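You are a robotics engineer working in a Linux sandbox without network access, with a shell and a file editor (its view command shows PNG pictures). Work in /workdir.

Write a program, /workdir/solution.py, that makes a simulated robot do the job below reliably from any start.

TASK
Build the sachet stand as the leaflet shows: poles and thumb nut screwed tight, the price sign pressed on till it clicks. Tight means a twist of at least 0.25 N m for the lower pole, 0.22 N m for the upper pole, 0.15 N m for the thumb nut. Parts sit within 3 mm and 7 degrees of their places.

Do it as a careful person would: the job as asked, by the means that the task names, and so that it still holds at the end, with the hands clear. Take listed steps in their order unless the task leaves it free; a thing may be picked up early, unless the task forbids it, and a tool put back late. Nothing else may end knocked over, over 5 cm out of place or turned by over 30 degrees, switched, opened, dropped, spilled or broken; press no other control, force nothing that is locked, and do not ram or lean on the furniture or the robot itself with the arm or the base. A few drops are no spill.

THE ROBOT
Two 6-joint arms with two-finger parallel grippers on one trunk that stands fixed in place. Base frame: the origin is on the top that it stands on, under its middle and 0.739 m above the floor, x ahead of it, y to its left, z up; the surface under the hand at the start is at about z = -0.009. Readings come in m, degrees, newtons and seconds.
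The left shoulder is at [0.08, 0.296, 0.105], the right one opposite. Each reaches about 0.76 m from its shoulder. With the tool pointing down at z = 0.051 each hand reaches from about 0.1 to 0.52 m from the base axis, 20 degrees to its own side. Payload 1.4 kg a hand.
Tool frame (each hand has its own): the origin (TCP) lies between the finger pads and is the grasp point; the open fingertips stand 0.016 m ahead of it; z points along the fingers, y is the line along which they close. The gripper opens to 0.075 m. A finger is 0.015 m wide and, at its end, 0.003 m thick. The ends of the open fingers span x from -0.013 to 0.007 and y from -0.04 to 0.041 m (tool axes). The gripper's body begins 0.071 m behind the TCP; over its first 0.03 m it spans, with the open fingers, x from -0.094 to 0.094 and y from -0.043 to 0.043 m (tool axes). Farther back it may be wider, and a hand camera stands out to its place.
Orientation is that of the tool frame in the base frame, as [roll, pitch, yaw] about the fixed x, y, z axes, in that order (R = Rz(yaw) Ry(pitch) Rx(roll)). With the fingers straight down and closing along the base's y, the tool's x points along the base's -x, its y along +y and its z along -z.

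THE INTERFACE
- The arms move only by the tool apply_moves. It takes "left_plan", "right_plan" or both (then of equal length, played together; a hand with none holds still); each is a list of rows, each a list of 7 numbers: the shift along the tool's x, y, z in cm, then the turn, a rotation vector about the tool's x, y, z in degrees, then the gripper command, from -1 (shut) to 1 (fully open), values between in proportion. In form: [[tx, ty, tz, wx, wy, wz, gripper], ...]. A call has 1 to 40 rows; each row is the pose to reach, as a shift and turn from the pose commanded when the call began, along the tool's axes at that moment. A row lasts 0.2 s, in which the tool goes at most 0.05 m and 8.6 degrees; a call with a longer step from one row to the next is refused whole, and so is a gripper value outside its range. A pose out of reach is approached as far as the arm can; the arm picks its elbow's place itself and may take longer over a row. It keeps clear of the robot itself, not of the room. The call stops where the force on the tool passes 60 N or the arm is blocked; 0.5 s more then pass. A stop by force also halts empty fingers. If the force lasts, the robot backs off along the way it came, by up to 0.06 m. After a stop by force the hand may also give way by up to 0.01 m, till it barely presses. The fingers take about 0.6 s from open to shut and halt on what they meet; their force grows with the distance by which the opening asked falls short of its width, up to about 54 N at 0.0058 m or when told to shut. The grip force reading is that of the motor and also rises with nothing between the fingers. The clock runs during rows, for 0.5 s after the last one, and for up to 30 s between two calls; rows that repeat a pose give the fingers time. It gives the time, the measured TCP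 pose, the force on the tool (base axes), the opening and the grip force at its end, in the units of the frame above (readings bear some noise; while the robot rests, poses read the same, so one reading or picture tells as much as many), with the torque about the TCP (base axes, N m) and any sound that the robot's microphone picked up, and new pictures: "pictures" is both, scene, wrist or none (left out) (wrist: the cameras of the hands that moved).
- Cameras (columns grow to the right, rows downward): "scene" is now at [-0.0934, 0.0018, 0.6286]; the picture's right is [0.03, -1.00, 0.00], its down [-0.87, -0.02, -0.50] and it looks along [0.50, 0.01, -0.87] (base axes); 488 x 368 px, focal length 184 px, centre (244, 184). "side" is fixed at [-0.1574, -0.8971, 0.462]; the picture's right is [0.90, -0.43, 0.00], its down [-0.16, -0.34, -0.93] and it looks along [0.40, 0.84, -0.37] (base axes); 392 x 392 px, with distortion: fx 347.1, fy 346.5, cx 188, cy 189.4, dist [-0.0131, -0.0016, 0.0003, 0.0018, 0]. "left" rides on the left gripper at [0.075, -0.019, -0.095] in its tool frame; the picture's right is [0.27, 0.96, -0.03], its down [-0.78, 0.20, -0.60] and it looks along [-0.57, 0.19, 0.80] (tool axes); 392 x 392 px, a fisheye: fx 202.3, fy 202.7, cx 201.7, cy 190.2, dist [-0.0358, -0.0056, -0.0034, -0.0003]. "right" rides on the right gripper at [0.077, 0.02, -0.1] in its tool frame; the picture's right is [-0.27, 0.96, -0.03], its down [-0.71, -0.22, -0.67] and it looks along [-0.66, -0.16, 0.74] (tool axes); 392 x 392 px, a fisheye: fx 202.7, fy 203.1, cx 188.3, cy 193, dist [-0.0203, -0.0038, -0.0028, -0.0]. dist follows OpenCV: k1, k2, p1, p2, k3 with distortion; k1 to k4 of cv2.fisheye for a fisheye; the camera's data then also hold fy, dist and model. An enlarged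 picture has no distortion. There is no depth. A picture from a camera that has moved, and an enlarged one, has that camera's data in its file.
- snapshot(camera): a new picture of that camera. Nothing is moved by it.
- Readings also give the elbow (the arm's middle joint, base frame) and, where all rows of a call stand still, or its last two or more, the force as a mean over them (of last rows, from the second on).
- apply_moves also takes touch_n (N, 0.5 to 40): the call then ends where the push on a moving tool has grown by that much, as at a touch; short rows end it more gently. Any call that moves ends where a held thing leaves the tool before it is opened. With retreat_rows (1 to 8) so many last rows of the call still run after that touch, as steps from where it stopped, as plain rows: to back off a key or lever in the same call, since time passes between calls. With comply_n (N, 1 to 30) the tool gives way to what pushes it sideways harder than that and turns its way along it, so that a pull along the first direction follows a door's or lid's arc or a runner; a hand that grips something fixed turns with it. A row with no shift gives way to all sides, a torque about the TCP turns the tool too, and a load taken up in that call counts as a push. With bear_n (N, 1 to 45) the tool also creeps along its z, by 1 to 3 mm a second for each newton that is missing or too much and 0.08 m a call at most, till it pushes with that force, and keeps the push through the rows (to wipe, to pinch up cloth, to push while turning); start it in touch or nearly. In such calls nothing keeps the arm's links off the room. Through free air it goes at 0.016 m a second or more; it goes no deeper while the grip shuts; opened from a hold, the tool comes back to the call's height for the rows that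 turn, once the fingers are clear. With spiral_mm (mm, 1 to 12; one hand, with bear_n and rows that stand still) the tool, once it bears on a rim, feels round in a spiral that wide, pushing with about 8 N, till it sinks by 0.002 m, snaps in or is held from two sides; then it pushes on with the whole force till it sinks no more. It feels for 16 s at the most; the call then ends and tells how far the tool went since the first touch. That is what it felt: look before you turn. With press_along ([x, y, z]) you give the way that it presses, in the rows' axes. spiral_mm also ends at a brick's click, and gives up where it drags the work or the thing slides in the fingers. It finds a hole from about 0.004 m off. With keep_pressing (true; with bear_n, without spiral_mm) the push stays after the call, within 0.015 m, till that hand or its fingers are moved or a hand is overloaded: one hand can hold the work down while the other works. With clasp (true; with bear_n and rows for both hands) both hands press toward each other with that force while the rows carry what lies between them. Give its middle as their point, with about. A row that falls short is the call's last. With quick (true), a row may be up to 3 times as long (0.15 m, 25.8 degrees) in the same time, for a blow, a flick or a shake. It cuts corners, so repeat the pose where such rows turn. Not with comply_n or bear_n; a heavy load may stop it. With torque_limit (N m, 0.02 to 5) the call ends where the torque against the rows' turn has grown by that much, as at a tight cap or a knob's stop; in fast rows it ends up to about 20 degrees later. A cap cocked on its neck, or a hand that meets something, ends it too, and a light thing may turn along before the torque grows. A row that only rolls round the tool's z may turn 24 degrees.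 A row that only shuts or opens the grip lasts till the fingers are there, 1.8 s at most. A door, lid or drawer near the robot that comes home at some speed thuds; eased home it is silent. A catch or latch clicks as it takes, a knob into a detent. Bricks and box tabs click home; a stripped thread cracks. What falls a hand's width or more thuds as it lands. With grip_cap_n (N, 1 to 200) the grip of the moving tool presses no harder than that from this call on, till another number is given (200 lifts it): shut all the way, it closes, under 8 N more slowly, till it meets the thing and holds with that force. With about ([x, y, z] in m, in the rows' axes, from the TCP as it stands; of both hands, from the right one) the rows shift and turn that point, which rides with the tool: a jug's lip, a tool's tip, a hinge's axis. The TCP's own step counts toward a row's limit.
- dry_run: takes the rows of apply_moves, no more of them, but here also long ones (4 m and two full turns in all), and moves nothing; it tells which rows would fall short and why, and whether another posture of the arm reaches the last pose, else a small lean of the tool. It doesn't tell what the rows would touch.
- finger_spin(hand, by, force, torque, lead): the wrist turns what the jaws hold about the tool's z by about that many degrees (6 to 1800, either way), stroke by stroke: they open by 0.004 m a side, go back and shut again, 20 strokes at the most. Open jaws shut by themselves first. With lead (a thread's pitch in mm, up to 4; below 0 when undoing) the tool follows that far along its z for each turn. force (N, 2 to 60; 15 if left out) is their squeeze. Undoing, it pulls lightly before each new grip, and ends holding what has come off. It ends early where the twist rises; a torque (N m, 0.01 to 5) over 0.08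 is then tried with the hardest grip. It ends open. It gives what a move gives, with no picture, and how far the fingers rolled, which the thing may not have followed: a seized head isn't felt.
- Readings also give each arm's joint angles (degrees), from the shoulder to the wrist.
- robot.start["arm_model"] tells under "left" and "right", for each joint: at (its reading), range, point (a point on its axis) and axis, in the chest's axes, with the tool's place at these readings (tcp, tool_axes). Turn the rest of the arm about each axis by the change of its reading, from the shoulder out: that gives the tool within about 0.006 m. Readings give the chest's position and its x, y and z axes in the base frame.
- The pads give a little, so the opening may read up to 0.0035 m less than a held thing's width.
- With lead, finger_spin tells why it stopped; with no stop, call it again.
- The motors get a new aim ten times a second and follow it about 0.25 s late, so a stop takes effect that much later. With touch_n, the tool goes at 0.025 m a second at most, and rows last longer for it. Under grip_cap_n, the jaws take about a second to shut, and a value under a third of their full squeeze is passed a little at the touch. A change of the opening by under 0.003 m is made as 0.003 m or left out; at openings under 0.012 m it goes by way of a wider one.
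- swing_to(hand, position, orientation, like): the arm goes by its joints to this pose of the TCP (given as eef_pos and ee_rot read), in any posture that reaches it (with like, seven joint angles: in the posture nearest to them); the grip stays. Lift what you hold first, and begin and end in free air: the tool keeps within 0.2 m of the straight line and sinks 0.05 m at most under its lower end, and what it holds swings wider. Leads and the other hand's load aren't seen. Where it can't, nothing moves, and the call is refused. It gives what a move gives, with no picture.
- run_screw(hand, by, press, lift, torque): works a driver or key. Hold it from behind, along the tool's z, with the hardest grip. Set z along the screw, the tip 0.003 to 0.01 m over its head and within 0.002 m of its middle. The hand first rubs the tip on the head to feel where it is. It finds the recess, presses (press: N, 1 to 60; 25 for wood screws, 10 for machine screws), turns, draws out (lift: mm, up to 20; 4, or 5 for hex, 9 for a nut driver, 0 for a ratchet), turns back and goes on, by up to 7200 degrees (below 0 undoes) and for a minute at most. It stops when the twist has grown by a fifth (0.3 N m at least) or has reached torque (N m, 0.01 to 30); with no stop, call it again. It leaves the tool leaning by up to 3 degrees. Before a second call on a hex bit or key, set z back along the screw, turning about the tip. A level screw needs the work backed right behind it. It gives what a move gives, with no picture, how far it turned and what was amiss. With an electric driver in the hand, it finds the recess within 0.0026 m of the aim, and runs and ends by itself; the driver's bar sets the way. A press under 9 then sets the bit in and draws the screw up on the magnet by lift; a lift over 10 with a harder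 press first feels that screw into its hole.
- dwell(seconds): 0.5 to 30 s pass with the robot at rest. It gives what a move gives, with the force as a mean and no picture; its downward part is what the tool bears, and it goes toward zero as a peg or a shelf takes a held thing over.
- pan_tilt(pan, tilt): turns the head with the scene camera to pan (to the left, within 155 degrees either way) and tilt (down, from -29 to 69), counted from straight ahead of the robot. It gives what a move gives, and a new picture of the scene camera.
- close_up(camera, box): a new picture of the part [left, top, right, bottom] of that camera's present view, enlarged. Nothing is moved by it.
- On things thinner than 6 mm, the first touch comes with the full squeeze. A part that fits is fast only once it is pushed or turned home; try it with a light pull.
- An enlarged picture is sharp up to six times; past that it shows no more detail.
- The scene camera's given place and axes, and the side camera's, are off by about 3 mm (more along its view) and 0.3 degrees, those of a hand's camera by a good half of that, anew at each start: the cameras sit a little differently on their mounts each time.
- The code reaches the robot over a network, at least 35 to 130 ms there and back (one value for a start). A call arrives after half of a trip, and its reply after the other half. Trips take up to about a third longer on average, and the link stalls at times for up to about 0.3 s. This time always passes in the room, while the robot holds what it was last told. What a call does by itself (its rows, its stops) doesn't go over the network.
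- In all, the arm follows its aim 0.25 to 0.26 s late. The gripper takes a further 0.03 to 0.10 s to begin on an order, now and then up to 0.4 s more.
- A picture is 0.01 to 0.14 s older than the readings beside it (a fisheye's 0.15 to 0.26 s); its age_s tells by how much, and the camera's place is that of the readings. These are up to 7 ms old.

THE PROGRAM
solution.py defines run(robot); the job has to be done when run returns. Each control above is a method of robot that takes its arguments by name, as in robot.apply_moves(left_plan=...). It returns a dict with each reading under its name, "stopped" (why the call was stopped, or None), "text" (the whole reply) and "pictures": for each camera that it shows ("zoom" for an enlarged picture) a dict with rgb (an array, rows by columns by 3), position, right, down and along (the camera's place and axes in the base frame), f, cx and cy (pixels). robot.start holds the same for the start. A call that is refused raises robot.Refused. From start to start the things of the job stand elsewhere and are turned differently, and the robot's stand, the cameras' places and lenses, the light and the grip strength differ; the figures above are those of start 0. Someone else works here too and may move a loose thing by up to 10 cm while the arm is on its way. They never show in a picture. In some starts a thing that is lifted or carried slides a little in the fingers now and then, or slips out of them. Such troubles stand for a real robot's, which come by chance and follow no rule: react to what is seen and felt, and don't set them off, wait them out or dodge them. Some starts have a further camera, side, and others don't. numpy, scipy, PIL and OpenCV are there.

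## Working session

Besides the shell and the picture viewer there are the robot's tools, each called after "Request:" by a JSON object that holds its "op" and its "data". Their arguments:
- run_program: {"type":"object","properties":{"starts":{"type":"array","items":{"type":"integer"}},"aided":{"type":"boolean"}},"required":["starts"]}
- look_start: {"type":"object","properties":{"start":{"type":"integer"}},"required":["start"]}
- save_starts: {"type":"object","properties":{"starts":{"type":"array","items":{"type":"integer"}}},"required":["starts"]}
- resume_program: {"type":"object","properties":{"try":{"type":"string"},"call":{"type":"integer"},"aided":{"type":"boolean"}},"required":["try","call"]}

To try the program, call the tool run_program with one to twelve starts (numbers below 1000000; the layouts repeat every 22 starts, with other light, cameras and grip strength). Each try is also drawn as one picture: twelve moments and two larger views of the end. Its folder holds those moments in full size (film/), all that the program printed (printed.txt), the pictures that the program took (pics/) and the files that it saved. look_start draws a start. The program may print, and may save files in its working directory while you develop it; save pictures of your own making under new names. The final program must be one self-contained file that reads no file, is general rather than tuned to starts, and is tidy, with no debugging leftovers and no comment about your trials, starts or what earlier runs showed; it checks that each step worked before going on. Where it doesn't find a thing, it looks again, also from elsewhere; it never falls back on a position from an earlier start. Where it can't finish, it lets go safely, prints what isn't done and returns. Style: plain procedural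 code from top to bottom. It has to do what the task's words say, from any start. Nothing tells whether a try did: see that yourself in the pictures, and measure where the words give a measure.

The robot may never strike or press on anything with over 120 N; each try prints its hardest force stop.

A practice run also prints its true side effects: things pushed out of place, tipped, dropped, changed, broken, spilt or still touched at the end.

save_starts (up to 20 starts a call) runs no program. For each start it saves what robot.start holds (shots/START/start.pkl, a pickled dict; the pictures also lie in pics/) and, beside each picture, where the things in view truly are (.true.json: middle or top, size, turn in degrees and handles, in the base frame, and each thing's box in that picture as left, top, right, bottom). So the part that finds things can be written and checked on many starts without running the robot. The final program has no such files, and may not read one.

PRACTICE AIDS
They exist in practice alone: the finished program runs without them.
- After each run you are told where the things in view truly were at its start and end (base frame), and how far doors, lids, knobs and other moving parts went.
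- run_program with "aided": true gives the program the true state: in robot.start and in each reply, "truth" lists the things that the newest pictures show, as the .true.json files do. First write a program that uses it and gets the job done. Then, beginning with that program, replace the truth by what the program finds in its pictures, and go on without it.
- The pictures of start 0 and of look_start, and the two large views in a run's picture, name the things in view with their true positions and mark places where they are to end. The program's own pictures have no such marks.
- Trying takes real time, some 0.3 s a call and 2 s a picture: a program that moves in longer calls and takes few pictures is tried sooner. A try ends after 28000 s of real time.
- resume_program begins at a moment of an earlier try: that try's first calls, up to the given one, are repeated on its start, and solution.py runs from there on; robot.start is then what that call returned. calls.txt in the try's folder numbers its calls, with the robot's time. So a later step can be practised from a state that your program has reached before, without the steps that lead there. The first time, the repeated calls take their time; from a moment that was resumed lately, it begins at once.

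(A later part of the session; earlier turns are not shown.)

Request:
{"op": "run_program", "data": {"starts": [239,217,195,107,63,41], "aided": true}}

```text
start 239: the program ran to its end; ended at 318 s after 204 calls; force stops 0; side effects: none; picture: runs/053_start239/film.png
truly, at the start (base frame, m): stand foot middle [0.36, 0.056, 0.012], turned -115.0 degrees; collar middle [0.087, -0.09, -0.002], turned 2.0 degrees; slotted hub middle [0.136, 0.066, 0.002], turned 100.0 degrees; hook arm middle [0.173, 0.187, 0.004], turned 15.0 degrees; hook arm middle [0.384, 0.461, 0.004], turned 111.0 degrees; hook arm middle [0.238, 0.269, 0.004], turned -14.0 degrees; hook arm middle [0.333, -0.197, 0.004], turned 100.0 degrees; hook arm middle [0.49, 0.262, 0.004], turned 92.0 degrees; hub cover middle [0.214, -0.21, -0.005], turned -16.0 degrees; lower pole middle [0.45, 0.297, 0.003], turned 99.0 degrees; upper pole middle [0.396, -0.094, 0.053], turned -63.0 degrees; thumb nut middle [0.447, 0.136, -0.003], turned -111.0 degrees; price sign middle [0.402, 0.288, 0.007], turned 102.0 degrees; rosette middle [0.361, -0.294, -0.001], turned -99.0 degrees; rosette middle [0.423, -0.253, -0.001], turned -91.0 degrees; plug-in bulb middle [0.286, -0.279, 0.0], turned -70.0 degrees
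truly, at the end (base frame, m): stand foot middle [0.36, 0.056, 0.012], turned -115.0 degrees; collar middle [0.087, -0.09, -0.002], turned 2.0 degrees; slotted hub middle [0.136, 0.066, 0.002], turned 100.0 degrees; hook arm middle [0.173, 0.187, 0.004], turned 15.0 degrees; hook arm middle [0.15, 0.307, 0.004], turned -110.0 degrees; hook arm middle [0.384, 0.461, 0.004], turned 111.0 degrees; hook arm middle [0.223, 0.072, 0.004], turned -42.0 degrees; hook arm middle [0.333, -0.197, 0.004], turned 100.0 degrees; hook arm middle [0.49, 0.262, 0.004], turned 92.0 degrees; hub cover middle [0.214, -0.21, -0.005], turned -16.0 degrees; lower pole middle [0.45, 0.297, 0.003], turned 99.0 degrees; upper pole middle [0.396, -0.094, 0.053], turned -63.0 degrees; thumb nut middle [0.447, 0.136, -0.003], turned -111.0 degrees; price sign middle [0.402, 0.288, 0.007], turned 102.0 degrees; plug-in bulb middle [0.288, -0.341, 0.0], turned -148.0 degrees; plug-in bulb middle [0.24, -0.298, 0.0], turned -78.0 degrees
s hook 59 1; near 93; s hook 145 1; False calls 204 real s 479

start 217: the program ran to its end; ended at 287 s after 187 calls; force stops 0; side effects: none; picture: runs/053_start217/film.png
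truly, at the start (base frame, m): stand foot middle [0.36, 0.056, 0.012], turned -115.0 degrees; collar middle [0.087, -0.09, -0.002], turned 2.0 degrees; slotted hub middle [0.136, 0.066, 0.002], turned 100.0 degrees; hook arm middle [0.173, 0.187, 0.004], turned 15.0 degrees; hook arm middle [0.141, 0.341, 0.004], turned -95.0 degrees; hook arm middle [0.384, 0.461, 0.004], turned 111.0 degrees; hook arm middle [0.238, 0.269, 0.004], turned -14.0 degrees; hook arm middle [0.333, -0.197, 0.004], turned 100.0 degrees; hook arm middle [0.49, 0.262, 0.004], turned 92.0 degrees; hub cover middle [0.214, -0.21, -0.005], turned -16.0 degrees; lower pole middle [0.45, 0.297, 0.003], turned 99.0 degrees; upper pole middle [0.396, -0.094, 0.053], turned -63.0 degrees; thumb nut middle [0.447, 0.136, -0.003], turned -111.0 degrees; price sign middle [0.402, 0.288, 0.007], turned 102.0 degrees; rosette middle [0.361, -0.294, -0.001], turned -99.0 degrees; rosette middle [0.423, -0.253, -0.001], turned -91.0 degrees
truly, at the end (base frame, m): stand foot middle [0.36, 0.056, 0.012], turned -115.0 degrees; collar middle [0.087, -0.09, -0.002], turned 2.0 degrees; slotted hub middle [0.136, 0.066, 0.002], turned 100.0 degrees; hook arm middle [0.173, 0.187, 0.004], turned 15.0 degrees; hook arm middle [0.264, -0.126, 0.004], turned 103.0 degrees; hook arm middle [0.384, 0.461, 0.004], turned 111.0 degrees; hook arm middle [0.238, 0.269, 0.004], turned -14.0 degrees; hook arm middle [0.333, -0.197, 0.004], turned 100.0 degrees; hook arm middle [0.49, 0.262, 0.004], turned 92.0 degrees; hub cover middle [0.214, -0.21, -0.005], turned -16.0 degrees; lower pole middle [0.45, 0.297, 0.003], turned 99.0 degrees; upper pole middle [0.396, -0.094, 0.053], turned -63.0 degrees; thumb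 nut middle [0.447, 0.136, -0.003], turned -111.0 degrees; price sign middle [0.402, 0.288, 0.007], turned 102.0 degrees; plug-in bulb middle [0.288, -0.341, 0.0], turned -148.0 degrees; plug-in bulb middle [0.24, -0.298, 0.0], turned -78.0 degrees
s hook 60 1; near 95; s hook 107 1; True calls 187 real s 399

start 195: the program ran to its end; ended at 393 s after 250 calls; force stops 0; side effects: none; picture: runs/053_start195/film.png
truly, at the start (base frame, m): stand foot middle [0.36, 0.056, 0.012], turned -115.0 degrees; collar middle [0.087, -0.09, -0.002], turned 2.0 degrees; slotted hub middle [0.136, 0.066, 0.002], turned 100.0 degrees; hook arm middle [0.173, 0.187, 0.004], turned 15.0 degrees; hook arm middle [0.141, 0.341, 0.004], turned -95.0 degrees; hook arm middle [0.384, 0.461, 0.004], turned 111.0 degrees; hook arm middle [0.238, 0.269, 0.004], turned -14.0 degrees; hook arm middle [0.333, -0.197, 0.004], turned 100.0 degrees; hook arm middle [0.49, 0.262, 0.004], turned 92.0 degrees; hub cover middle [0.214, -0.21, -0.005], turned -16.0 degrees; lower pole middle [0.45, 0.297, 0.003], turned 99.0 degrees; upper pole middle [0.396, -0.094, 0.053], turned -63.0 degrees; thumb nut middle [0.447, 0.136, -0.003], turned -111.0 degrees; price sign middle [0.402, 0.288, 0.007], turned 102.0 degrees; rosette middle [0.361, -0.294, -0.001], turned -99.0 degrees; rosette middle [0.423, -0.253, -0.001], turned -91.0 degrees
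truly, at the end (base frame, m): stand foot middle [0.36, 0.056, 0.012], turned -115.0 degrees; collar middle [0.087, -0.09, -0.002], turned 2.0 degrees; slotted hub middle [0.136, 0.066, 0.002], turned 100.0 degrees; hook arm middle [0.173, 0.187, 0.004], turned 15.0 degrees; hook arm middle [0.259, -0.119, 0.004], turned 111.0 degrees; hook arm middle [0.384, 0.461, 0.004], turned 111.0 degrees; hook arm middle [0.238, 0.269, 0.004], turned -14.0 degrees; hook arm middle [0.333, -0.197, 0.004], turned 100.0 degrees; hook arm middle [0.49, 0.262, 0.004], turned 92.0 degrees; hub cover middle [0.214, -0.21, -0.005], turned -16.0 degrees; lower pole middle [0.45, 0.297, 0.003], turned 99.0 degrees; upper pole middle [0.396, -0.094, 0.053], turned -63.0 degrees; thumb nut middle [0.447, 0.136, -0.003], turned -111.0 degrees; price sign middle [0.402, 0.288, 0.007], turned 102.0 degrees; plug-in bulb middle [0.288, -0.341, 0.0], turned -148.0 degrees; plug-in bulb middle [0.24, -0.298, 0.0], turned -78.0 degrees
s hook 54 1; near 129; s hook 143 1; s hook 213 1; True calls 250 real s 567

start 107: the program ran to its end; ended at 339 s after 221 calls; force stops 0; side effects: none; picture: runs/053_start107/film.png
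truly, at the start (base frame, m): stand foot middle [0.36, 0.056, 0.012], turned -115.0 degrees; collar middle [0.087, -0.09, -0.002], turned 2.0 degrees; slotted hub middle [0.136, 0.066, 0.002], turned 100.0 degrees; hook arm middle [0.173, 0.187, 0.004], turned 15.0 degrees; hook arm middle [0.141, 0.341, 0.004], turned -95.0 degrees; hook arm middle [0.384, 0.461, 0.004], turned 111.0 degrees; hook arm middle [0.238, 0.269, 0.004], turned -14.0 degrees; hook arm middle [0.333, -0.197, 0.004], turned 100.0 degrees; hook arm middle [0.49, 0.262, 0.004], turned 92.0 degrees; hub cover middle [0.214, -0.21, -0.005], turned -16.0 degrees; lower pole middle [0.45, 0.297, 0.003], turned 99.0 degrees; upper pole middle [0.396, -0.094, 0.053], turned -63.0 degrees; thumb nut middle [0.447, 0.136, -0.003], turned -111.0 degrees; price sign middle [0.402, 0.288, 0.007], turned 102.0 degrees; rosette middle [0.361, -0.294, -0.001], turned -99.0 degrees; rosette middle [0.423, -0.253, -0.001], turned -91.0 degrees
truly, at the end (base frame, m): stand foot middle [0.36, 0.056, 0.012], turned -115.0 degrees; collar middle [0.087, -0.09, -0.002], turned 2.0 degrees; slotted hub middle [0.136, 0.066, 0.002], turned 100.0 degrees; hook arm middle [0.173, 0.187, 0.004], turned 15.0 degrees; hook arm middle [0.23, -0.099, 0.004], turned 110.0 degrees; hook arm middle [0.384, 0.461, 0.004], turned 111.0 degrees; hook arm middle [0.238, 0.269, 0.004], turned -14.0 degrees; hook arm middle [0.333, -0.197, 0.004], turned 100.0 degrees; hook arm middle [0.49, 0.262, 0.004], turned 92.0 degrees; hub cover middle [0.214, -0.21, -0.005], turned -16.0 degrees; lower pole middle [0.45, 0.297, 0.003], turned 99.0 degrees; upper pole middle [0.396, -0.094, 0.053], turned -63.0 degrees; thumb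 nut middle [0.447, 0.136, -0.003], turned -111.0 degrees; price sign middle [0.402, 0.288, 0.007], turned 102.0 degrees; plug-in bulb middle [0.288, -0.341, 0.0], turned -148.0 degrees; plug-in bulb middle [0.24, -0.298, 0.0], turned -78.0 degrees
s hook 57 1; near 131; s hook 143 1; True calls 221 real s 494

start 63: the program ran to its end; ended at 287 s after 202 calls; force stops 0; side effects: none; picture: runs/053_start63/film.png
truly, at the start (base frame, m): stand foot middle [0.36, 0.056, 0.012], turned -115.0 degrees; collar middle [0.087, -0.09, -0.002], turned 2.0 degrees; slotted hub middle [0.136, 0.066, 0.002], turned 100.0 degrees; hook arm middle [0.173, 0.187, 0.004], turned 15.0 degrees; hook arm middle [0.141, 0.341, 0.004], turned -95.0 degrees; hook arm middle [0.384, 0.461, 0.004], turned 111.0 degrees; hook arm middle [0.238, 0.269, 0.004], turned -14.0 degrees; hook arm middle [0.333, -0.197, 0.004], turned 100.0 degrees; hook arm middle [0.49, 0.262, 0.004], turned 92.0 degrees; hub cover middle [0.214, -0.21, -0.005], turned -16.0 degrees; lower pole middle [0.45, 0.297, 0.003], turned 99.0 degrees; upper pole middle [0.396, -0.094, 0.053], turned -63.0 degrees; thumb nut middle [0.447, 0.136, -0.003], turned -111.0 degrees; price sign middle [0.402, 0.288, 0.007], turned 102.0 degrees; rosette middle [0.361, -0.294, -0.001], turned -99.0 degrees; rosette middle [0.423, -0.253, -0.001], turned -91.0 degrees
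truly, at the end (base frame, m): stand foot middle [0.36, 0.056, 0.012], turned -115.0 degrees; collar middle [0.087, -0.09, -0.002], turned 2.0 degrees; slotted hub middle [0.136, 0.066, 0.002], turned 100.0 degrees; hook arm middle [0.173, 0.187, 0.004], turned 15.0 degrees; hook arm middle [0.256, -0.102, 0.004], turned 114.0 degrees; hook arm middle [0.384, 0.461, 0.004], turned 111.0 degrees; hook arm middle [0.238, 0.269, 0.004], turned -14.0 degrees; hook arm middle [0.333, -0.197, 0.004], turned 100.0 degrees; hook arm middle [0.49, 0.262, 0.004], turned 92.0 degrees; hub cover middle [0.214, -0.21, -0.005], turned -16.0 degrees; lower pole middle [0.45, 0.297, 0.003], turned 99.0 degrees; upper pole middle [0.396, -0.094, 0.053], turned -63.0 degrees; thumb nut middle [0.447, 0.136, -0.003], turned -111.0 degrees; price sign middle [0.402, 0.288, 0.007], turned 102.0 degrees; plug-in bulb middle [0.288, -0.341, 0.0], turned -148.0 degrees; rosette middle [0.291, -0.396, -0.001], turned -97.0 degrees
s hook 59 1; near 93; s hook 118 1; True calls 202 real s 456

start 41: the program ran to its end; ended at 295 s after 185 calls; force stops 0; side effects: none; picture: runs/053_start41/film.png
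truly, at the start (base frame, m): stand foot middle [0.36, 0.056, 0.012], turned -115.0 degrees; collar middle [0.087, -0.09, -0.002], turned 2.0 degrees; slotted hub middle [0.136, 0.066, 0.002], turned 100.0 degrees; hook arm middle [0.173, 0.187, 0.004], turned 15.0 degrees; hook arm middle [0.141, 0.341, 0.004], turned -95.0 degrees; hook arm middle [0.384, 0.461, 0.004], turned 111.0 degrees; hook arm middle [0.238, 0.269, 0.004], turned -14.0 degrees; hook arm middle [0.333, -0.197, 0.004], turned 100.0 degrees; hook arm middle [0.49, 0.262, 0.004], turned 92.0 degrees; hub cover middle [0.214, -0.21, -0.005], turned -16.0 degrees; lower pole middle [0.45, 0.297, 0.003], turned 99.0 degrees; upper pole middle [0.396, -0.094, 0.053], turned -63.0 degrees; thumb nut middle [0.447, 0.136, -0.003], turned -111.0 degrees; price sign middle [0.402, 0.288, 0.007], turned 102.0 degrees; rosette middle [0.361, -0.294, -0.001], turned -99.0 degrees; rosette middle [0.423, -0.253, -0.001], turned -91.0 degrees
truly, at the end (base frame, m): stand foot middle [0.283, 0.086, 0.012], turned -115.0 degrees; collar middle [0.087, -0.09, -0.002], turned 2.0 degrees; slotted hub middle [0.136, 0.066, 0.002], turned 100.0 degrees; hook arm middle [0.173, 0.187, 0.004], turned 15.0 degrees; hook arm middle [0.335, 0.218, 0.004], turned 162.0 degrees; hook arm middle [0.384, 0.461, 0.004], turned 111.0 degrees; hook arm middle [0.191, -0.02, 0.004], turned -14.0 degrees; hook arm middle [0.333, -0.197, 0.004], turned 100.0 degrees; hook arm middle [0.49, 0.262, 0.004], turned 92.0 degrees; hub cover middle [0.214, -0.21, -0.005], turned -16.0 degrees; lower pole middle [0.45, 0.297, 0.003], turned 99.0 degrees; upper pole middle [0.396, -0.094, 0.053], turned -63.0 degrees; thumb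 nut middle [0.447, 0.136, -0.003], turned -111.0 degrees; price sign middle [0.402, 0.288, 0.007], turned 102.0 degrees; plug-in bulb middle [0.288, -0.341, 0.0], turned -148.0 degrees; rosette middle [0.291, -0.396, -0.001], turned -97.0 degrees
s hook 56 1; near 91; s hook 148 1; True calls 185 real s 450
```

```bash
cd /workdir; for s in 239 217 195 107 63 41; do echo "== $s"; ./dv 053_start$s 85 260 'TOW|PLAN' 170 | grep -v 'none' | head -20; done
```

```text
== 239
[93] PLAN push hook left [.05 .03] .025358987469194714 [-.6 0. -.8] [.14 .38 -.01]
[95] PLAN push hook left [.06 -0.] .025358987469194714 [-.52 .07 -.85] [.14 .38 -.01]
[96] PLAN push hook left [.03 .05] .025358987469194714 [-.63 -0. -.78] [.14 .38 -.01]
[97] PLAN push hook left [0. .12] .025358987469194714 [-.56 .05 -.83] [.14 .38 -.01]
[98] PLAN push hook left [.1 .06] .025358987469194714 [-.56 .06 -.82] [.14 .38 -.01]
[99] PLAN push hook left [.12 -0.] .025358987469194714 [-.4 .05 -.91] [.14 .38 -.01]
[100] PLAN push hook left [.06 .1] .025358987469194714 [-.41 .11 -.91] [.14 .38 -.01]
[101] PLAN push hook left [.03 -.05] .025358987469194714 [-.53 .03 -.85] [.14 .38 -.01]
[102] PLAN push hook left [.05 .03] .025358987469194714 [-.32 -.06 -.95] [.14 .38 -.01]
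[103] PLAN push hook left [.1 .06] .025358987469194714 [-.57 -.18 -.8] [.14 .38 -.01]
[104] PLAN push hook left [.06 .1] .025358987469194714 [-.32 -.06 -.95] [.14 .38 -.01]
[105] PLAN push hook left [.12 -0.] .025358987469194714 [-.61 -.17 -.78] [.14 .38 -.01]
[106] PLAN push hook left [.03 -.05] .025358987469194714 [-.48 -.13 -.87] [.14 .38 -.01]
[107] PLAN push hook left [.06 -0.] 0 [-.27 -.46 -.84] [.14 .38 -.01]
[108] PLAN push hook left [0. .12] 0 [-.56 -.27 -.79] [.14 .38 -.01]
[109] PLAN push hook left [.03 -.05] 0 [-.03 -.57 -.82] [.14 .38 -.01]
[110] PLAN hook left -.97 [.2 .1 -.01 1.]
[132] PLAN push hook left [.03 -.05] .02536430419786754 [-.28 .08 -.96] [.14 .38 -.01]
[133] PLAN push hook left [.05 -.03] .02536430419786754 [-.29 .1 -.95] [.14 .38 -.01]
[134] PLAN push hook left [.03 -.05] 0 [-.3 -.47 -.83] [.14 .38 -.01]
== 217
[95] PLAN push hook left [.06 -0.] .025274057403492582 [-.54 -.07 -.84] [.14 .37 -.01]
[104] TOW [[66.19 -1.45 16.61]] .0086
[140] PLAN hook left -.91 [.29 .17 -.01 1.]
[164] PLAN hook left -.81 False
== 195
[129] PLAN push hook left [.05 .03] .02529533761584253 [-.5 .12 -.86] [.14 .37 -.01]
[140] TOW [[64.1 -1.2 17.85]] .0062
[167] PLAN hook left -.0 [.29 .15 0. 0.]
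[189] PLAN hook right -.59 [.15 -.05 -0. .98]
[226] PLAN hook left -.81 False
== 107
[131] PLAN push hook left [.05 .03] .025311002235000712 [-.48 .02 -.88] [.13 .37 -0.]
[140] TOW [[64.9 -.34 23.43]] .0062
[176] PLAN hook left -.71 [.31 .18 -0. 1.]
[199] PLAN hook left -.81 False
== 63
[93] PLAN push hook left [.05 .03] .025270492672267105 [-.6 0. -.8] [.14 .38 -.01]
[95] PLAN push hook left [.06 -0.] .025270492672267105 [-.58 .07 -.81] [.14 .38 -.01]
[96] PLAN push hook left [.03 .05] .025270492672267105 [-.59 -.09 -.8] [.14 .38 -.01]
[97] PLAN push hook left [.05 -.03] .025270492672267105 [-.42 .16 -.89] [.14 .38 -.01]
[98] PLAN push hook left [.12 -0.] .025270492672267105 [-.43 -.04 -.9] [.14 .38 -.01]
[99] PLAN push hook left [0. .12] .025270492672267105 [-.5 .14 -.86] [.14 .38 -.01]
[100] PLAN push hook left [.1 .06] .025270492672267105 [-.44 -.04 -.9] [.14 .38 -.01]
[101] PLAN push hook left [.06 .1] .025270492672267105 [-.46 -.1 -.88] [.14 .38 -.01]
[102] PLAN push hook left [.03 .05] .025270492672267105 [-.32 -.13 -.94] [.14 .38 -.01]
[103] PLAN push hook left [.05 .03] .025270492672267105 [-.27 -.16 -.95] [.14 .38 -.01]
[104] PLAN push hook left [.06 .1] .025270492672267105 [-.38 .12 -.92] [.14 .38 -.01]
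[105] PLAN push hook left [0. .12] .025270492672267105 [-.31 -.01 -.95] [.14 .38 -.01]
[106] PLAN push hook left [.1 .06] .025270492672267105 [-.29 .04 -.96] [.14 .38 -.01]
[107] PLAN push hook left [.12 -0.] .025270492672267105 [-.31 .04 -.95] [.14 .38 -.01]
[108] PLAN push hook left [.06 -0.] 0 [-.25 -.38 -.89] [.14 .38 -.01]
[115] TOW [[19.3 -24.5 8.12]] .0
[151] PLAN hook left -.97 [.37 .2 -0. 1.]
[178] PLAN hook left -.81 False
== 41
[91] PLAN push hook left [.05 .03] .02528098707520863 [-.6 0. -.8] [.14 .37 -0.]
[93] PLAN push hook left [.06 -0.] .02528098707520863 [-.58 .07 -.81] [.14 .37 -0.]
[94] PLAN push hook left [.03 .05] .02528098707520863 [-.63 -.02 -.77] [.14 .37 -0.]
[95] PLAN push hook left [.1 .06] .02528098707520863 [-.53 .07 -.84] [.14 .37 -0.]
[96] PLAN push hook left [.12 -0.] .02528098707520863 [-.5 .04 -.87] [.14 .37 -0.]
[97] PLAN push hook left [0. .12] .02528098707520863 [-.56 .12 -.82] [.14 .37 -0.]
[98] PLAN push hook left [.06 .1] .02528098707520863 [-.5 .07 -.86] [.14 .37 -0.]
[99] PLAN push hook left [.03 -.05] .02528098707520863 [-.55 -.01 -.83] [.14 .37 -0.]
[100] PLAN push hook left [.06 -0.] .02528098707520863 [-.54 -.19 -.82] [.14 .37 -0.]
[101] PLAN push hook left [.03 .05] .02528098707520863 [-.53 -.19 -.83] [.14 .37 -0.]
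[102] PLAN push hook left [.05 .03] .02528098707520863 [-.24 .01 -.97] [.14 .37 -0.]
[103] PLAN push hook left [.06 .1] .02528098707520863 [-.38 .12 -.92] [.14 .37 -0.]
[104] PLAN push hook left [.1 .06] .02528098707520863 [-.35 .14 -.93] [.14 .37 -0.]
[105] PLAN push hook left [.12 -0.] .02528098707520863 [-.47 -.14 -.87] [.14 .37 -0.]
[106] PLAN push hook left [0. .12] .02528098707520863 [-.34 .08 -.94] [.14 .37 -0.]
[107] PLAN push hook left [.03 -.05] .02528098707520863 [-.34 .05 -.94] [.14 .37 -0.]
[108] PLAN hook left -.97 [.16 -.01 -0. 1.]
[134] PLAN push hook left [.03 -.05] .025291074505204836 [-.24 -.1 -.96] [.14 .37 -.01]
[135] PLAN push hook left [0. .12] 0 [-.54 -.2 -.82] [.14 .37 -.01]
[136] PLAN push hook left [.1 .06] 0 [-.32 -.41 -.85] [.14 .37 -.01]
```

```bash
cd /workdir && ./dv 053_start239 130 210 '.' 200 | head -120
```

```text
[130] mv l 2} t 191.3 [.2305,.0468,.0115] F [.7,-.5,.5] M [-.01,-.01,.03] w .0254 .0
[131] mv l 9} t 193.7 [.2328,.0471,.0607] F [.1,-.5,-1.9] M [-.02,-.01,.0] w .0254 .0
[132] fit left hook sup .76 sh 1.00 sur 3 mm [1.2 -1.5 -1.2] deg [.1 -.4 .3]
[132] PLAN hook none None 9
[132] PLAN hook none None 10
[132] PLAN hook none None 11
[132] PLAN push hook left [.03 -.05] .02536430419786754 [-.28 .08 -.96] [.14 .38 -.01]
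[133] DRY left hand would fall short: row 6 (row 6: the arm would meet the robot's body; short by .014 m and 3.0 degrees; no clear posture reaches the last pose from here; it does with the tool turned
[133] PLAN push hook left [.05 -.03] .02536430419786754 [-.29 .1 -.95] [.14 .38 -.01]
[134] DRY left hand would fall short: row 6 (row 6: the arm would meet the robot's body; short by .006 m and 1.0 degrees; no clear posture reaches the last pose from here; it does with the tool turned
[134] PLAN push hook left [.03 -.05] 0 [-.3 -.47 -.83] [.14 .38 -.01]
[136] mv l 23} t 213.1 [.1181,.4312,.0461] F [1.3,2.3,-.7] M [.03,.03,.03] w .0 37.5
[136] MISS 1.2 3
[137] fit left hook sup .54 sh 1.00 sur 9 mm [-.6 3.6 .2] deg [-.3 1. 0.]
[138] mv l 7} t 215.3 [.1177,.4204,.0235] F [-.2,-.9,.2] M [.0,.02,-.03] w .0 37.3
[139] fit left hook sup .54 sh 1.00 sur 4 mm [.7 -.2 -.1] deg [-.3 -.2 .1]
[140] mv l 6} t 217.3 [.1132,.4129,.0117] F [.0,1.1,1.0] M [-.01,.02,-.04] w .0 37.1
[141] mv l 5} t 218.9 [.1133,.4122,.0055] F [-.6,1.3,1.6] M [-.05,.02,-.05] w .0 37.8
[142] mv l 2,'grip_cap_n': 6} t 219.9 [.1134,.4123,.0054] F [-.6,1.2,1.8] M [.0,.02,-.02] w .0 37.7
[142] TOW [[-20.01 -21.55 4.09]] .0
[143] mv l 17} t 223.9 [.1445,.3589,.0091] F [.1,1.4,-.1] M [.02,.01,-.04] w .0 37.7
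[144] mv l 2,'grip_cap_n': 200} t 224.9 [.1446,.3589,.0091] F [.6,2.0,-.4] M [-.02,.03,-.04] w .0 37.5
[145] mv l 7} t 227.0 [.1579,.3799,.0424] F [.3,-.7,-1.0] M [.0,-.04,.03] w .0 37.9
[146] TRUTH hook arm [.173,.187,.004] yaw 15.0 tilt 0 [-.009,.017]
[146] TRUTH hook arm [.15,.307,.004] yaw -110.0 tilt 0 [-.009,.017]
[146] TRUTH hook arm [.384,.461,.004] yaw 111.0 tilt 0 [-.009,.017]
[146] TRUTH hook arm [.223,.072,.004] yaw -42.0 tilt 0 [-.009,.017]
[146] TRUTH hook arm [.333,-.197,.004] yaw 100.0 tilt 0 [-.009,.017]
[146] TRUTH hook arm [.49,.262,.004] yaw 92.0 tilt 0 [-.009,.017]
[146] SEARCH hook
[147] mv l 18} t 231.3 [.3814,.2156,.3442] F [.0,.6,-1.9] M [-.03,-.02,-.04] w .0 37.6
[147] MISS .8 1
[148] mv r 6} t 233.1 [.3903,-.2945,.3395] F [-1.6,-.5,-2.4] M [.02,.0,-.03] w .0751 .1
[148] MISS .6 1
[156] fit scene hook sup .73 sh .10 sur 48 mm [-19.2 -9.1 4.] deg [-.1 -.6 -1.1]
[156] fit scene hook sup .50 sh .12 sur 46 mm [-19.5 -8.2 3.8] deg [-0. -.9 -1.5]
[156] fit scene hook sup .05 sh .69 sur 1 mm [1.5 -.9 .4] deg [-0. -1.3 -2.2]
[156] fit scene hook sup .10 sh .66 sur 8 mm [4.6 13.2 2.8] deg [4.3 6. 17.2]
[156] MARK hook -.0 [.46 .08 .02] False .05
[156] fit scene hook sup .07 sh .71 sur 1 mm [-.5 -1.7 .8] deg [-0. 1.7 3.]
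[156] fit scene hook sup .09 sh .74 sur 16 mm [5.3 -18.6 -1.1] deg [-16.6 -25.9 10.9]
[156] MARK hook .01 [.45 .19 .02] False .07
[156] fit scene hook sup .19 sh 1.00 sur 1 mm [-.4 -1.2 -.8] deg [-.3 -1.6 -2.9]
[156] MARK hook .19 [.53 0. .01] False .19
[156] fit scene hook sup .18 sh 1.00 sur 0 mm [-1.2 .4 -.1] deg [0. .8 1.3]
[156] MARK hook .18 [.52 -0. .01] False .18
[156] fit scene hook sup .10 sh .76 sur 1 mm [-2.2 .4 3.4] deg [-.4 4.5 7.2]
[156] fit scene hook sup .10 sh .74 sur 12 mm [.6 -5.3 1.5] deg [16.2 9.5 -9.2]
[156] MARK hook .07 [.44 .13 .01] False .1
[156] OPTION hook .19 [.53 0. .01] 22 [-.04 1. 0.] False False
[156] OPTION hook .18 [.52 -0. .01] 17 [-.04 -1. 0.] False False
[156] OPTION hook .07 [.44 .13 .01] 84 [0. 0. 1.] True False
[156] OPTION hook .01 [.45 .19 .02] -91 [-.04 1. 0.] True False
[156] OPTION hook .0 [.15 .32 0.] -115 [0. 0. 1.] False False
[156] OPTION hook .0 [.13 .26 0.] 65 [0. 0. 1.] False False
[156] OPTION hook -.0 [.46 .08 .02] 102 [-.04 -1. 0.] True False
[157] mv l 8} t 240.1 [.2607,.3406,.3349] F [.3,.5,1.8] M [.0,.08,-.02] w .0 37.3
[157] MISS .9 1
[158] mv r 6} t 242.0 [.2555,-.3351,.3296] F [.6,.1,2.0] M [.05,.05,.01] w .0751 .1
[158] MISS .2 1
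[166] fit scene hook sup .42 sh .38 sur 57 mm [-19.7 -10.4 3.2] deg [.1 1.8 2.7]
[166] fit scene hook sup .83 sh .35 sur 52 mm [-20.4 -5.1 -.5] deg [.1 -2.2 -4.5]
[166] fit scene hook sup .06 sh .72 sur 1 mm [.7 -1.2 .6] deg [-0. -1.2 -2.]
[166] fit scene hook sup .09 sh .74 sur 8 mm [2.6 13.4 2.6] deg [2.9 6.2 17.6]
[166] MARK hook .0 [.46 .08 .02] False .06
[166] fit scene hook sup .07 sh .71 sur 3 mm [.2 -5.9 1.6] deg [.1 3.8 6.1]
[166] fit scene hook sup .11 sh .72 sur 15 mm [5.2 5.9 7.6] deg [13.5 26.4 -8.1]
[166] MARK hook .01 [.45 .19 .02] False .07
[166] fit scene hook sup .19 sh 1.00 sur 1 mm [-.6 -1.2 -.8] deg [-.3 -1.4 -2.6]
[166] MARK hook .19 [.53 0. .01] False .19
[166] fit scene hook sup .09 sh .78 sur 2 mm [-1.4 2.1 -3.] deg [-.3 4.2 7.2]
[166] fit scene hook sup .13 sh .79 sur 12 mm [2. -1.9 -8.7] deg [8. 12.1 -9.7]
[166] MARK hook .06 [.44 .13 .01] False .09
[166] fit scene hook sup .18 sh 1.00 sur 0 mm [-1.2 .4 -.2] deg [-0. .9 1.5]
[166] MARK hook .18 [.52 -0. .01] False .18
[166] OPTION hook .19 [.53 0. .01] 22 [-.04 1. 0.] False False
[166] OPTION hook .18 [.52 -0. .01] 17 [-.04 -1. 0.] False False
[166] OPTION hook .06 [.44 .13 .01] 87 [0. 0. 1.] True False
[166] OPTION hook .01 [.45 .19 .02] -92 [-.04 1. 0.] True False
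[166] OPTION hook .0 [.46 .08 .02] 102 [-.04 -1. 0.] True False
[166] OPTION hook .0 [.13 .26 0.] 64 [0. 0. 1.] False False
[166] OPTION hook .0 [.16 .32 0.] -116 [0. 0. 1.] False False
[167] mv l 28} t 254.0 [.2612,.4263,.1873] F [.4,1.5,.2] M [-.03,-.03,.02] w .0 37.0
[167] MISS .4 3
[168] fit left hook sup .61 sh 1.00 sur 3 mm [1.9 -.1 3.1] deg [-.6 -.5 .3]
[168] MARK hook .61 [.13 .28 .01] False .61
[168] fit left hook sup .70 sh 1.00 sur 8 mm [-3.3 4.6 4.2] deg [-.8 -.7 1.]
[168] MARK hook .73 [.16 .34 0.] False .7
[168] fit left hook sup .65 sh 1.00 sur 5 mm [.5 .7 3.2] deg [-.5 -.2 -.4]
[168] MARK hook .68 [.14 .28 0.] False .65
[168] fit left hook sup .61 sh 1.00 sur 3 mm [-1.1 -.8 .8] deg [-.2 -.7 .8]
[168] MARK hook .61 [.14 .28 .01] False .61
[168] fit left hook sup .59 sh 1.00 sur 2 mm [-1. .6 3.1] deg [-.8 -1. 1.8]
[168] MARK hook .59 [.17 .34 .01] False .59
[168] fit left hook sup .59 sh 1.00 sur 4 mm [4.2 -2.8 -.3] deg [-.1 -.2 1.]
[168] MARK hook .59 [.15 .34 .01] False .59
[168] fit left hook sup .58 sh 1.00 sur 15 mm [6.4 -11. -3.4] deg [.5 .9 -3.7]
[168] MARK hook .58 [.16 .32 .01] False .58
[168] fit left hook sup .61 sh 1.00 sur 31 mm [-14.5 12.1 4.3] deg [-1.3 -2.2 5.3]
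[168] MARK hook .61 [.13 .28 .01] False .61
[168] fit left hook sup .60 sh 1.00 sur 61 mm [17.4 -18. -1.2] deg [.6 1.2 -4.4]
[168] MARK hook .6 [.14 .28 .01] False .6
[168] fit left hook sup .59 sh 1.00 sur 21 mm [-9.1 12.4 5.9] deg [-1.4 -2.2 5.6]
[168] MARK hook .59 [.15 .34 .01] False .59
[168] fit left hook sup .71 sh 1.00 sur 37 mm [9.5 -15.6 -.4] deg [.2 1.2 -4.6]
[168] MARK hook .74 [.16 .34 0.] False .71
[168] fit left hook sup .64 sh 1.00 sur 50 mm [-20.1 13.8 4.] deg [-1.1 -1.9 3.9]
[168] MARK hook .67 [.14 .28 0.] False .64
[168] fit left hook sup .34 sh .74 sur 2 mm [2.3 4.7 2.6] deg [.6 1.3 -3.3]
[168] MARK hook .34 [.56 .03 0.] False .34
[168] fit left hook sup .58 sh 1.00 sur 28 mm [16. -4.5 .1] deg [-2.7 -6.1 20.2]
[168] MARK hook .58 [.16 .33 .01] False .58
[168] fit left hook sup .60 sh 1.00 sur 69 mm [4.5 -24.3 -9.2] deg [-2.8 -6.3 19.7]
[168] MARK hook .6 [.14 .28 .01] False .6
[168] fit left hook sup .70 sh 1.00 sur 5 mm [.1 -.1 .1] deg [-.1 .1 .1]
[168] OPTION hook .74 [.16 .34 0.] -111 [0. 0. 1.] False True
[177] mv r 26} t 263.1 [.2333,.1675,.1907] F [-2.1,-2.9,-1.7] M [-.06,.04,-.02] w .0751 .0
[177] MISS .9 3
[178] fit right hook sup .80 sh 1.00 sur 0 mm [-.4 -.2 .1] deg [.3 .1 -0.]
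[178] MARK hook .83 [.16 .34 0.] False .8
```

View /workdir/runs/053_start239/film.png

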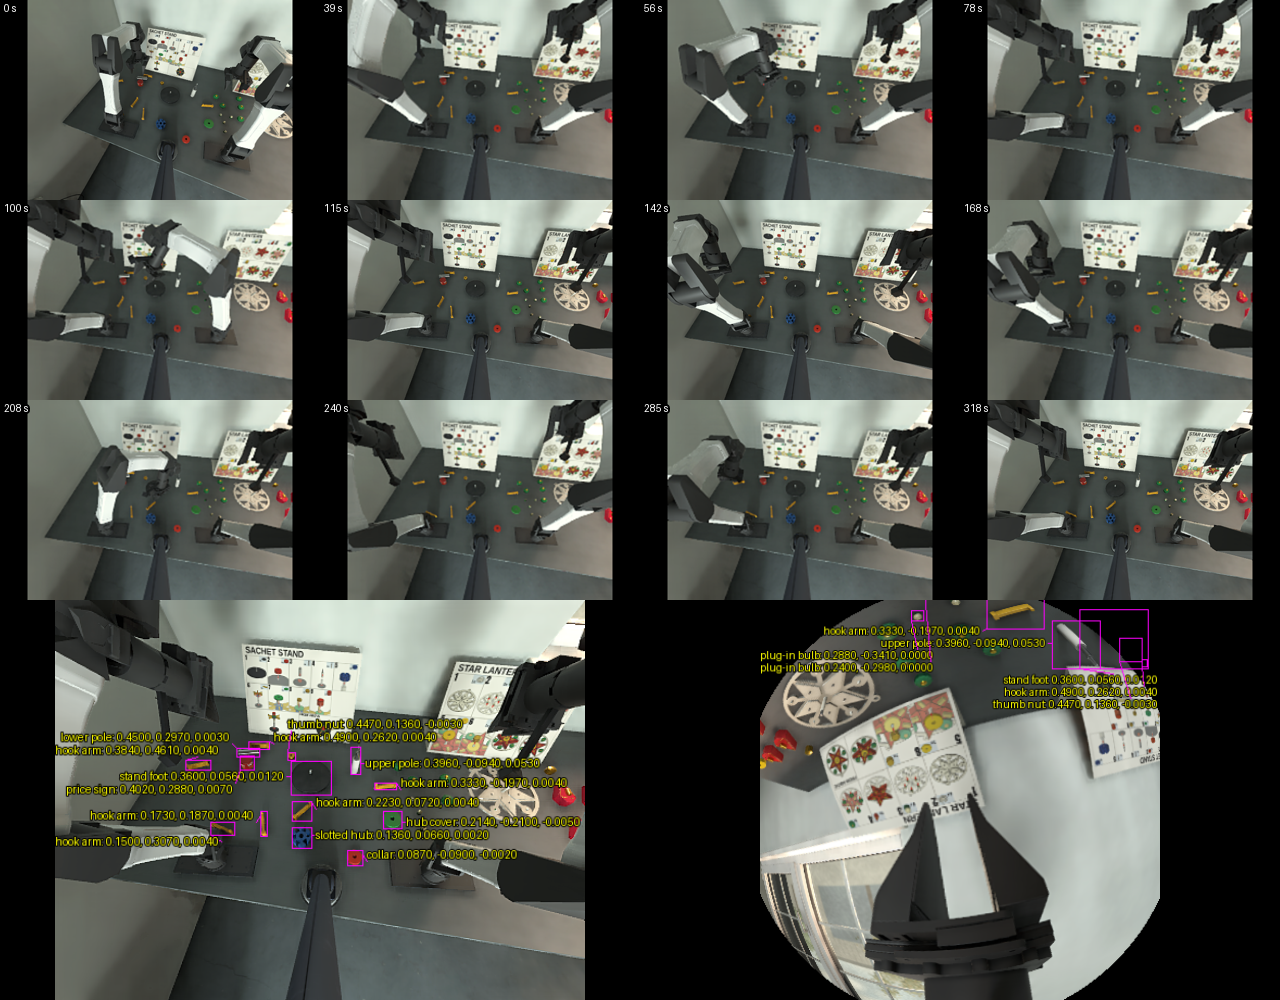

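```bash
cd /workdir && ./dv 053_start239 178 210 'PLAN|DRY|TOW|mv' 230 | head -70; echo; ./dv 053_start239 92 110 'DRY' 330 | head -20
```

```text
[178] PLAN hook none None 12
[178] PLAN hook none None 13
[178] PLAN hook none None 14
[178] PLAN push hook left [.05 -.03] .02536581472324873 [-.5 .08 -.86] [.16 .34 -.01]
[180] DRY left hand would fall short: row 5,6 (row 5: the arm would meet the robot's body; short by .025 m and 9.0 degrees; another posture of the arm reaches the last pose)
[180] PLAN push hook left [.05 .03] .02536581472324873 [-.54 .06 -.84] [.16 .34 -.01]
[181] DRY left hand would fall short: row 5,6 (row 5: the arm would meet the robot's body; short by .02 m and 7.0 degrees; another posture of the arm reaches the last pose)
[181] PLAN push hook left [.06 -0.] .02536581472324873 [-.44 -.14 -.89] [.16 .34 -.01]
[182] DRY left hand would fall short: row 5,6 (row 5: the arm would meet the robot's body; short by .039 m and 17.0 degrees; another posture of the arm reaches the last pose)
[182] PLAN push hook left [.03 .05] .02536581472324873 [-.6 -.15 -.79] [.16 .34 -.01]
[183] DRY left hand would fall short: row 5,6 (row 5: the arm would meet the robot's body; short by .017 m and 8.0 degrees; another posture of the arm reaches the last pose)
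[183] PLAN push hook left [.1 .06] .02536581472324873 [-.51 .03 -.86] [.16 .34 -.01]
[184] DRY left hand would fall short: row 5,6 (row 5: the arm would meet the robot's body; short by .027 m and 10.0 degrees; another posture of the arm reaches the last pose)
[184] PLAN push hook left [.12 -0.] .02536581472324873 [-.37 .28 -.89] [.16 .34 -.01]
[185] DRY left hand would fall short: row 5,6 (row 5: the arm would meet the robot's body; short by .031 m and 9.0 degrees; another posture of the arm reaches the last pose)
[185] PLAN push hook left [.06 .1] .02536581472324873 [-.38 .18 -.91] [.16 .34 -.01]
[186] DRY left hand would fall short: row 5,6 (row 5: the arm would meet the robot's body; short by .037 m and 12.0 degrees; another posture of the arm reaches the last pose)
[186] PLAN push hook left [.1 -.06] .02536581472324873 [-.49 .16 -.86] [.16 .34 -.01]
[187] DRY left hand would fall short: row 5,6 (row 5: the arm would meet the robot's body; short by .023 m and 8.0 degrees; another posture of the arm reaches the last pose)
[187] PLAN hook none None 15
[187] PLAN hook none None 16
[187] PLAN hook none None 17
[187] PLAN hook right -.94 [.18 -.07 -.01 1.]
[203] PLAN hook none None 18
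[203] PLAN hook none None 19
[203] PLAN hook none None 20

[95] DRY left hand would fall short: row 5,6 (row 5: the arm would meet the robot's body; short by .004 m and 1.0 degrees; another posture of the arm reaches the last pose)
[96] DRY left hand would fall short: row 5,6 (row 5: the arm would meet the robot's body; short by .018 m and 5.0 degrees; another posture of the arm reaches the last pose)
[97] DRY left hand would fall short: row 6 (row 6: the arm would meet the robot's body; short by .045 m and 14.0 degrees; no clear posture reaches the last pose from here; it does with the tool turned by [-10.0,7.0,8.0] degrees about the base axes)
[98] DRY left hand would fall short: row 5,6 (row 5: the arm would meet the robot's body; short by .012 m and 3.0 degrees; another posture of the arm reaches the last pose)
[99] DRY left hand would fall short: row 5,6 (row 5: the arm would meet the robot's body; short by .01 m and 3.0 degrees; another posture of the arm reaches the last pose)
[100] DRY left hand would fall short: row 5,6 (row 5: the arm would meet the robot's body; short by .028 m and 8.0 degrees; another posture of the arm reaches the last pose)
[101] DRY left hand would fall short: row 5,6 (row 5: the arm would meet the robot's body; short by .028 m and 8.0 degrees; another posture of the arm reaches the last pose)
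[102] DRY left hand would fall short: row 5,6 (row 5: the arm would meet the robot's body; short by .018 m and 5.0 degrees; another posture of the arm reaches the last pose)
[103] DRY left hand would fall short: row 5,6 (row 5: the arm would meet the robot's body; short by .034 m and 11.0 degrees; no clear posture reaches the last pose from here)
[104] DRY left hand would fall short: row 5,6 (row 5: the arm would meet the robot's body; short by .004 m and 1.0 degrees; no clear posture reaches the last pose from here; it does with the tool turned by [-6.0,14.0,1.0] degrees about the base axes)
[105] DRY left hand would fall short: row 5,6 (row 5: the arm would meet the robot's body; short by .034 m and 11.0 degrees; no clear posture reaches the last pose from here)
[106] DRY left hand would fall short: row 6 (row 6: the arm would meet the robot's body; short by .045 m and 17.0 degrees; another posture of the arm reaches the last pose)
[107] DRY left hand would fall short: row 5,6 (row 5: the arm would meet the robot's body; short by .016 m and 5.0 degrees; no clear posture reaches the last pose from here; it does with the tool turned by [13.0,-5.0,-6.0] degrees about the base axes)
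[108] DRY left hand would fall short: row 6 (row 6: the arm would meet the robot's body; short by .024 m and 7.0 degrees; no clear posture reaches the last pose from here)
[109] DRY left hand would fall short: row 6 (row 6: the arm would meet the robot's body; short by .006 m and 1.0 degrees; no clear posture reaches the last pose from here; it does with the tool turned by [-11.0,8.0,5.0] degrees about the base axes)
[110] DRY left hand would fall short: row 6 (row 6: the arm would meet the robot's body; short by .028 m and 10.0 degrees; no clear posture reaches the last pose from here)
```

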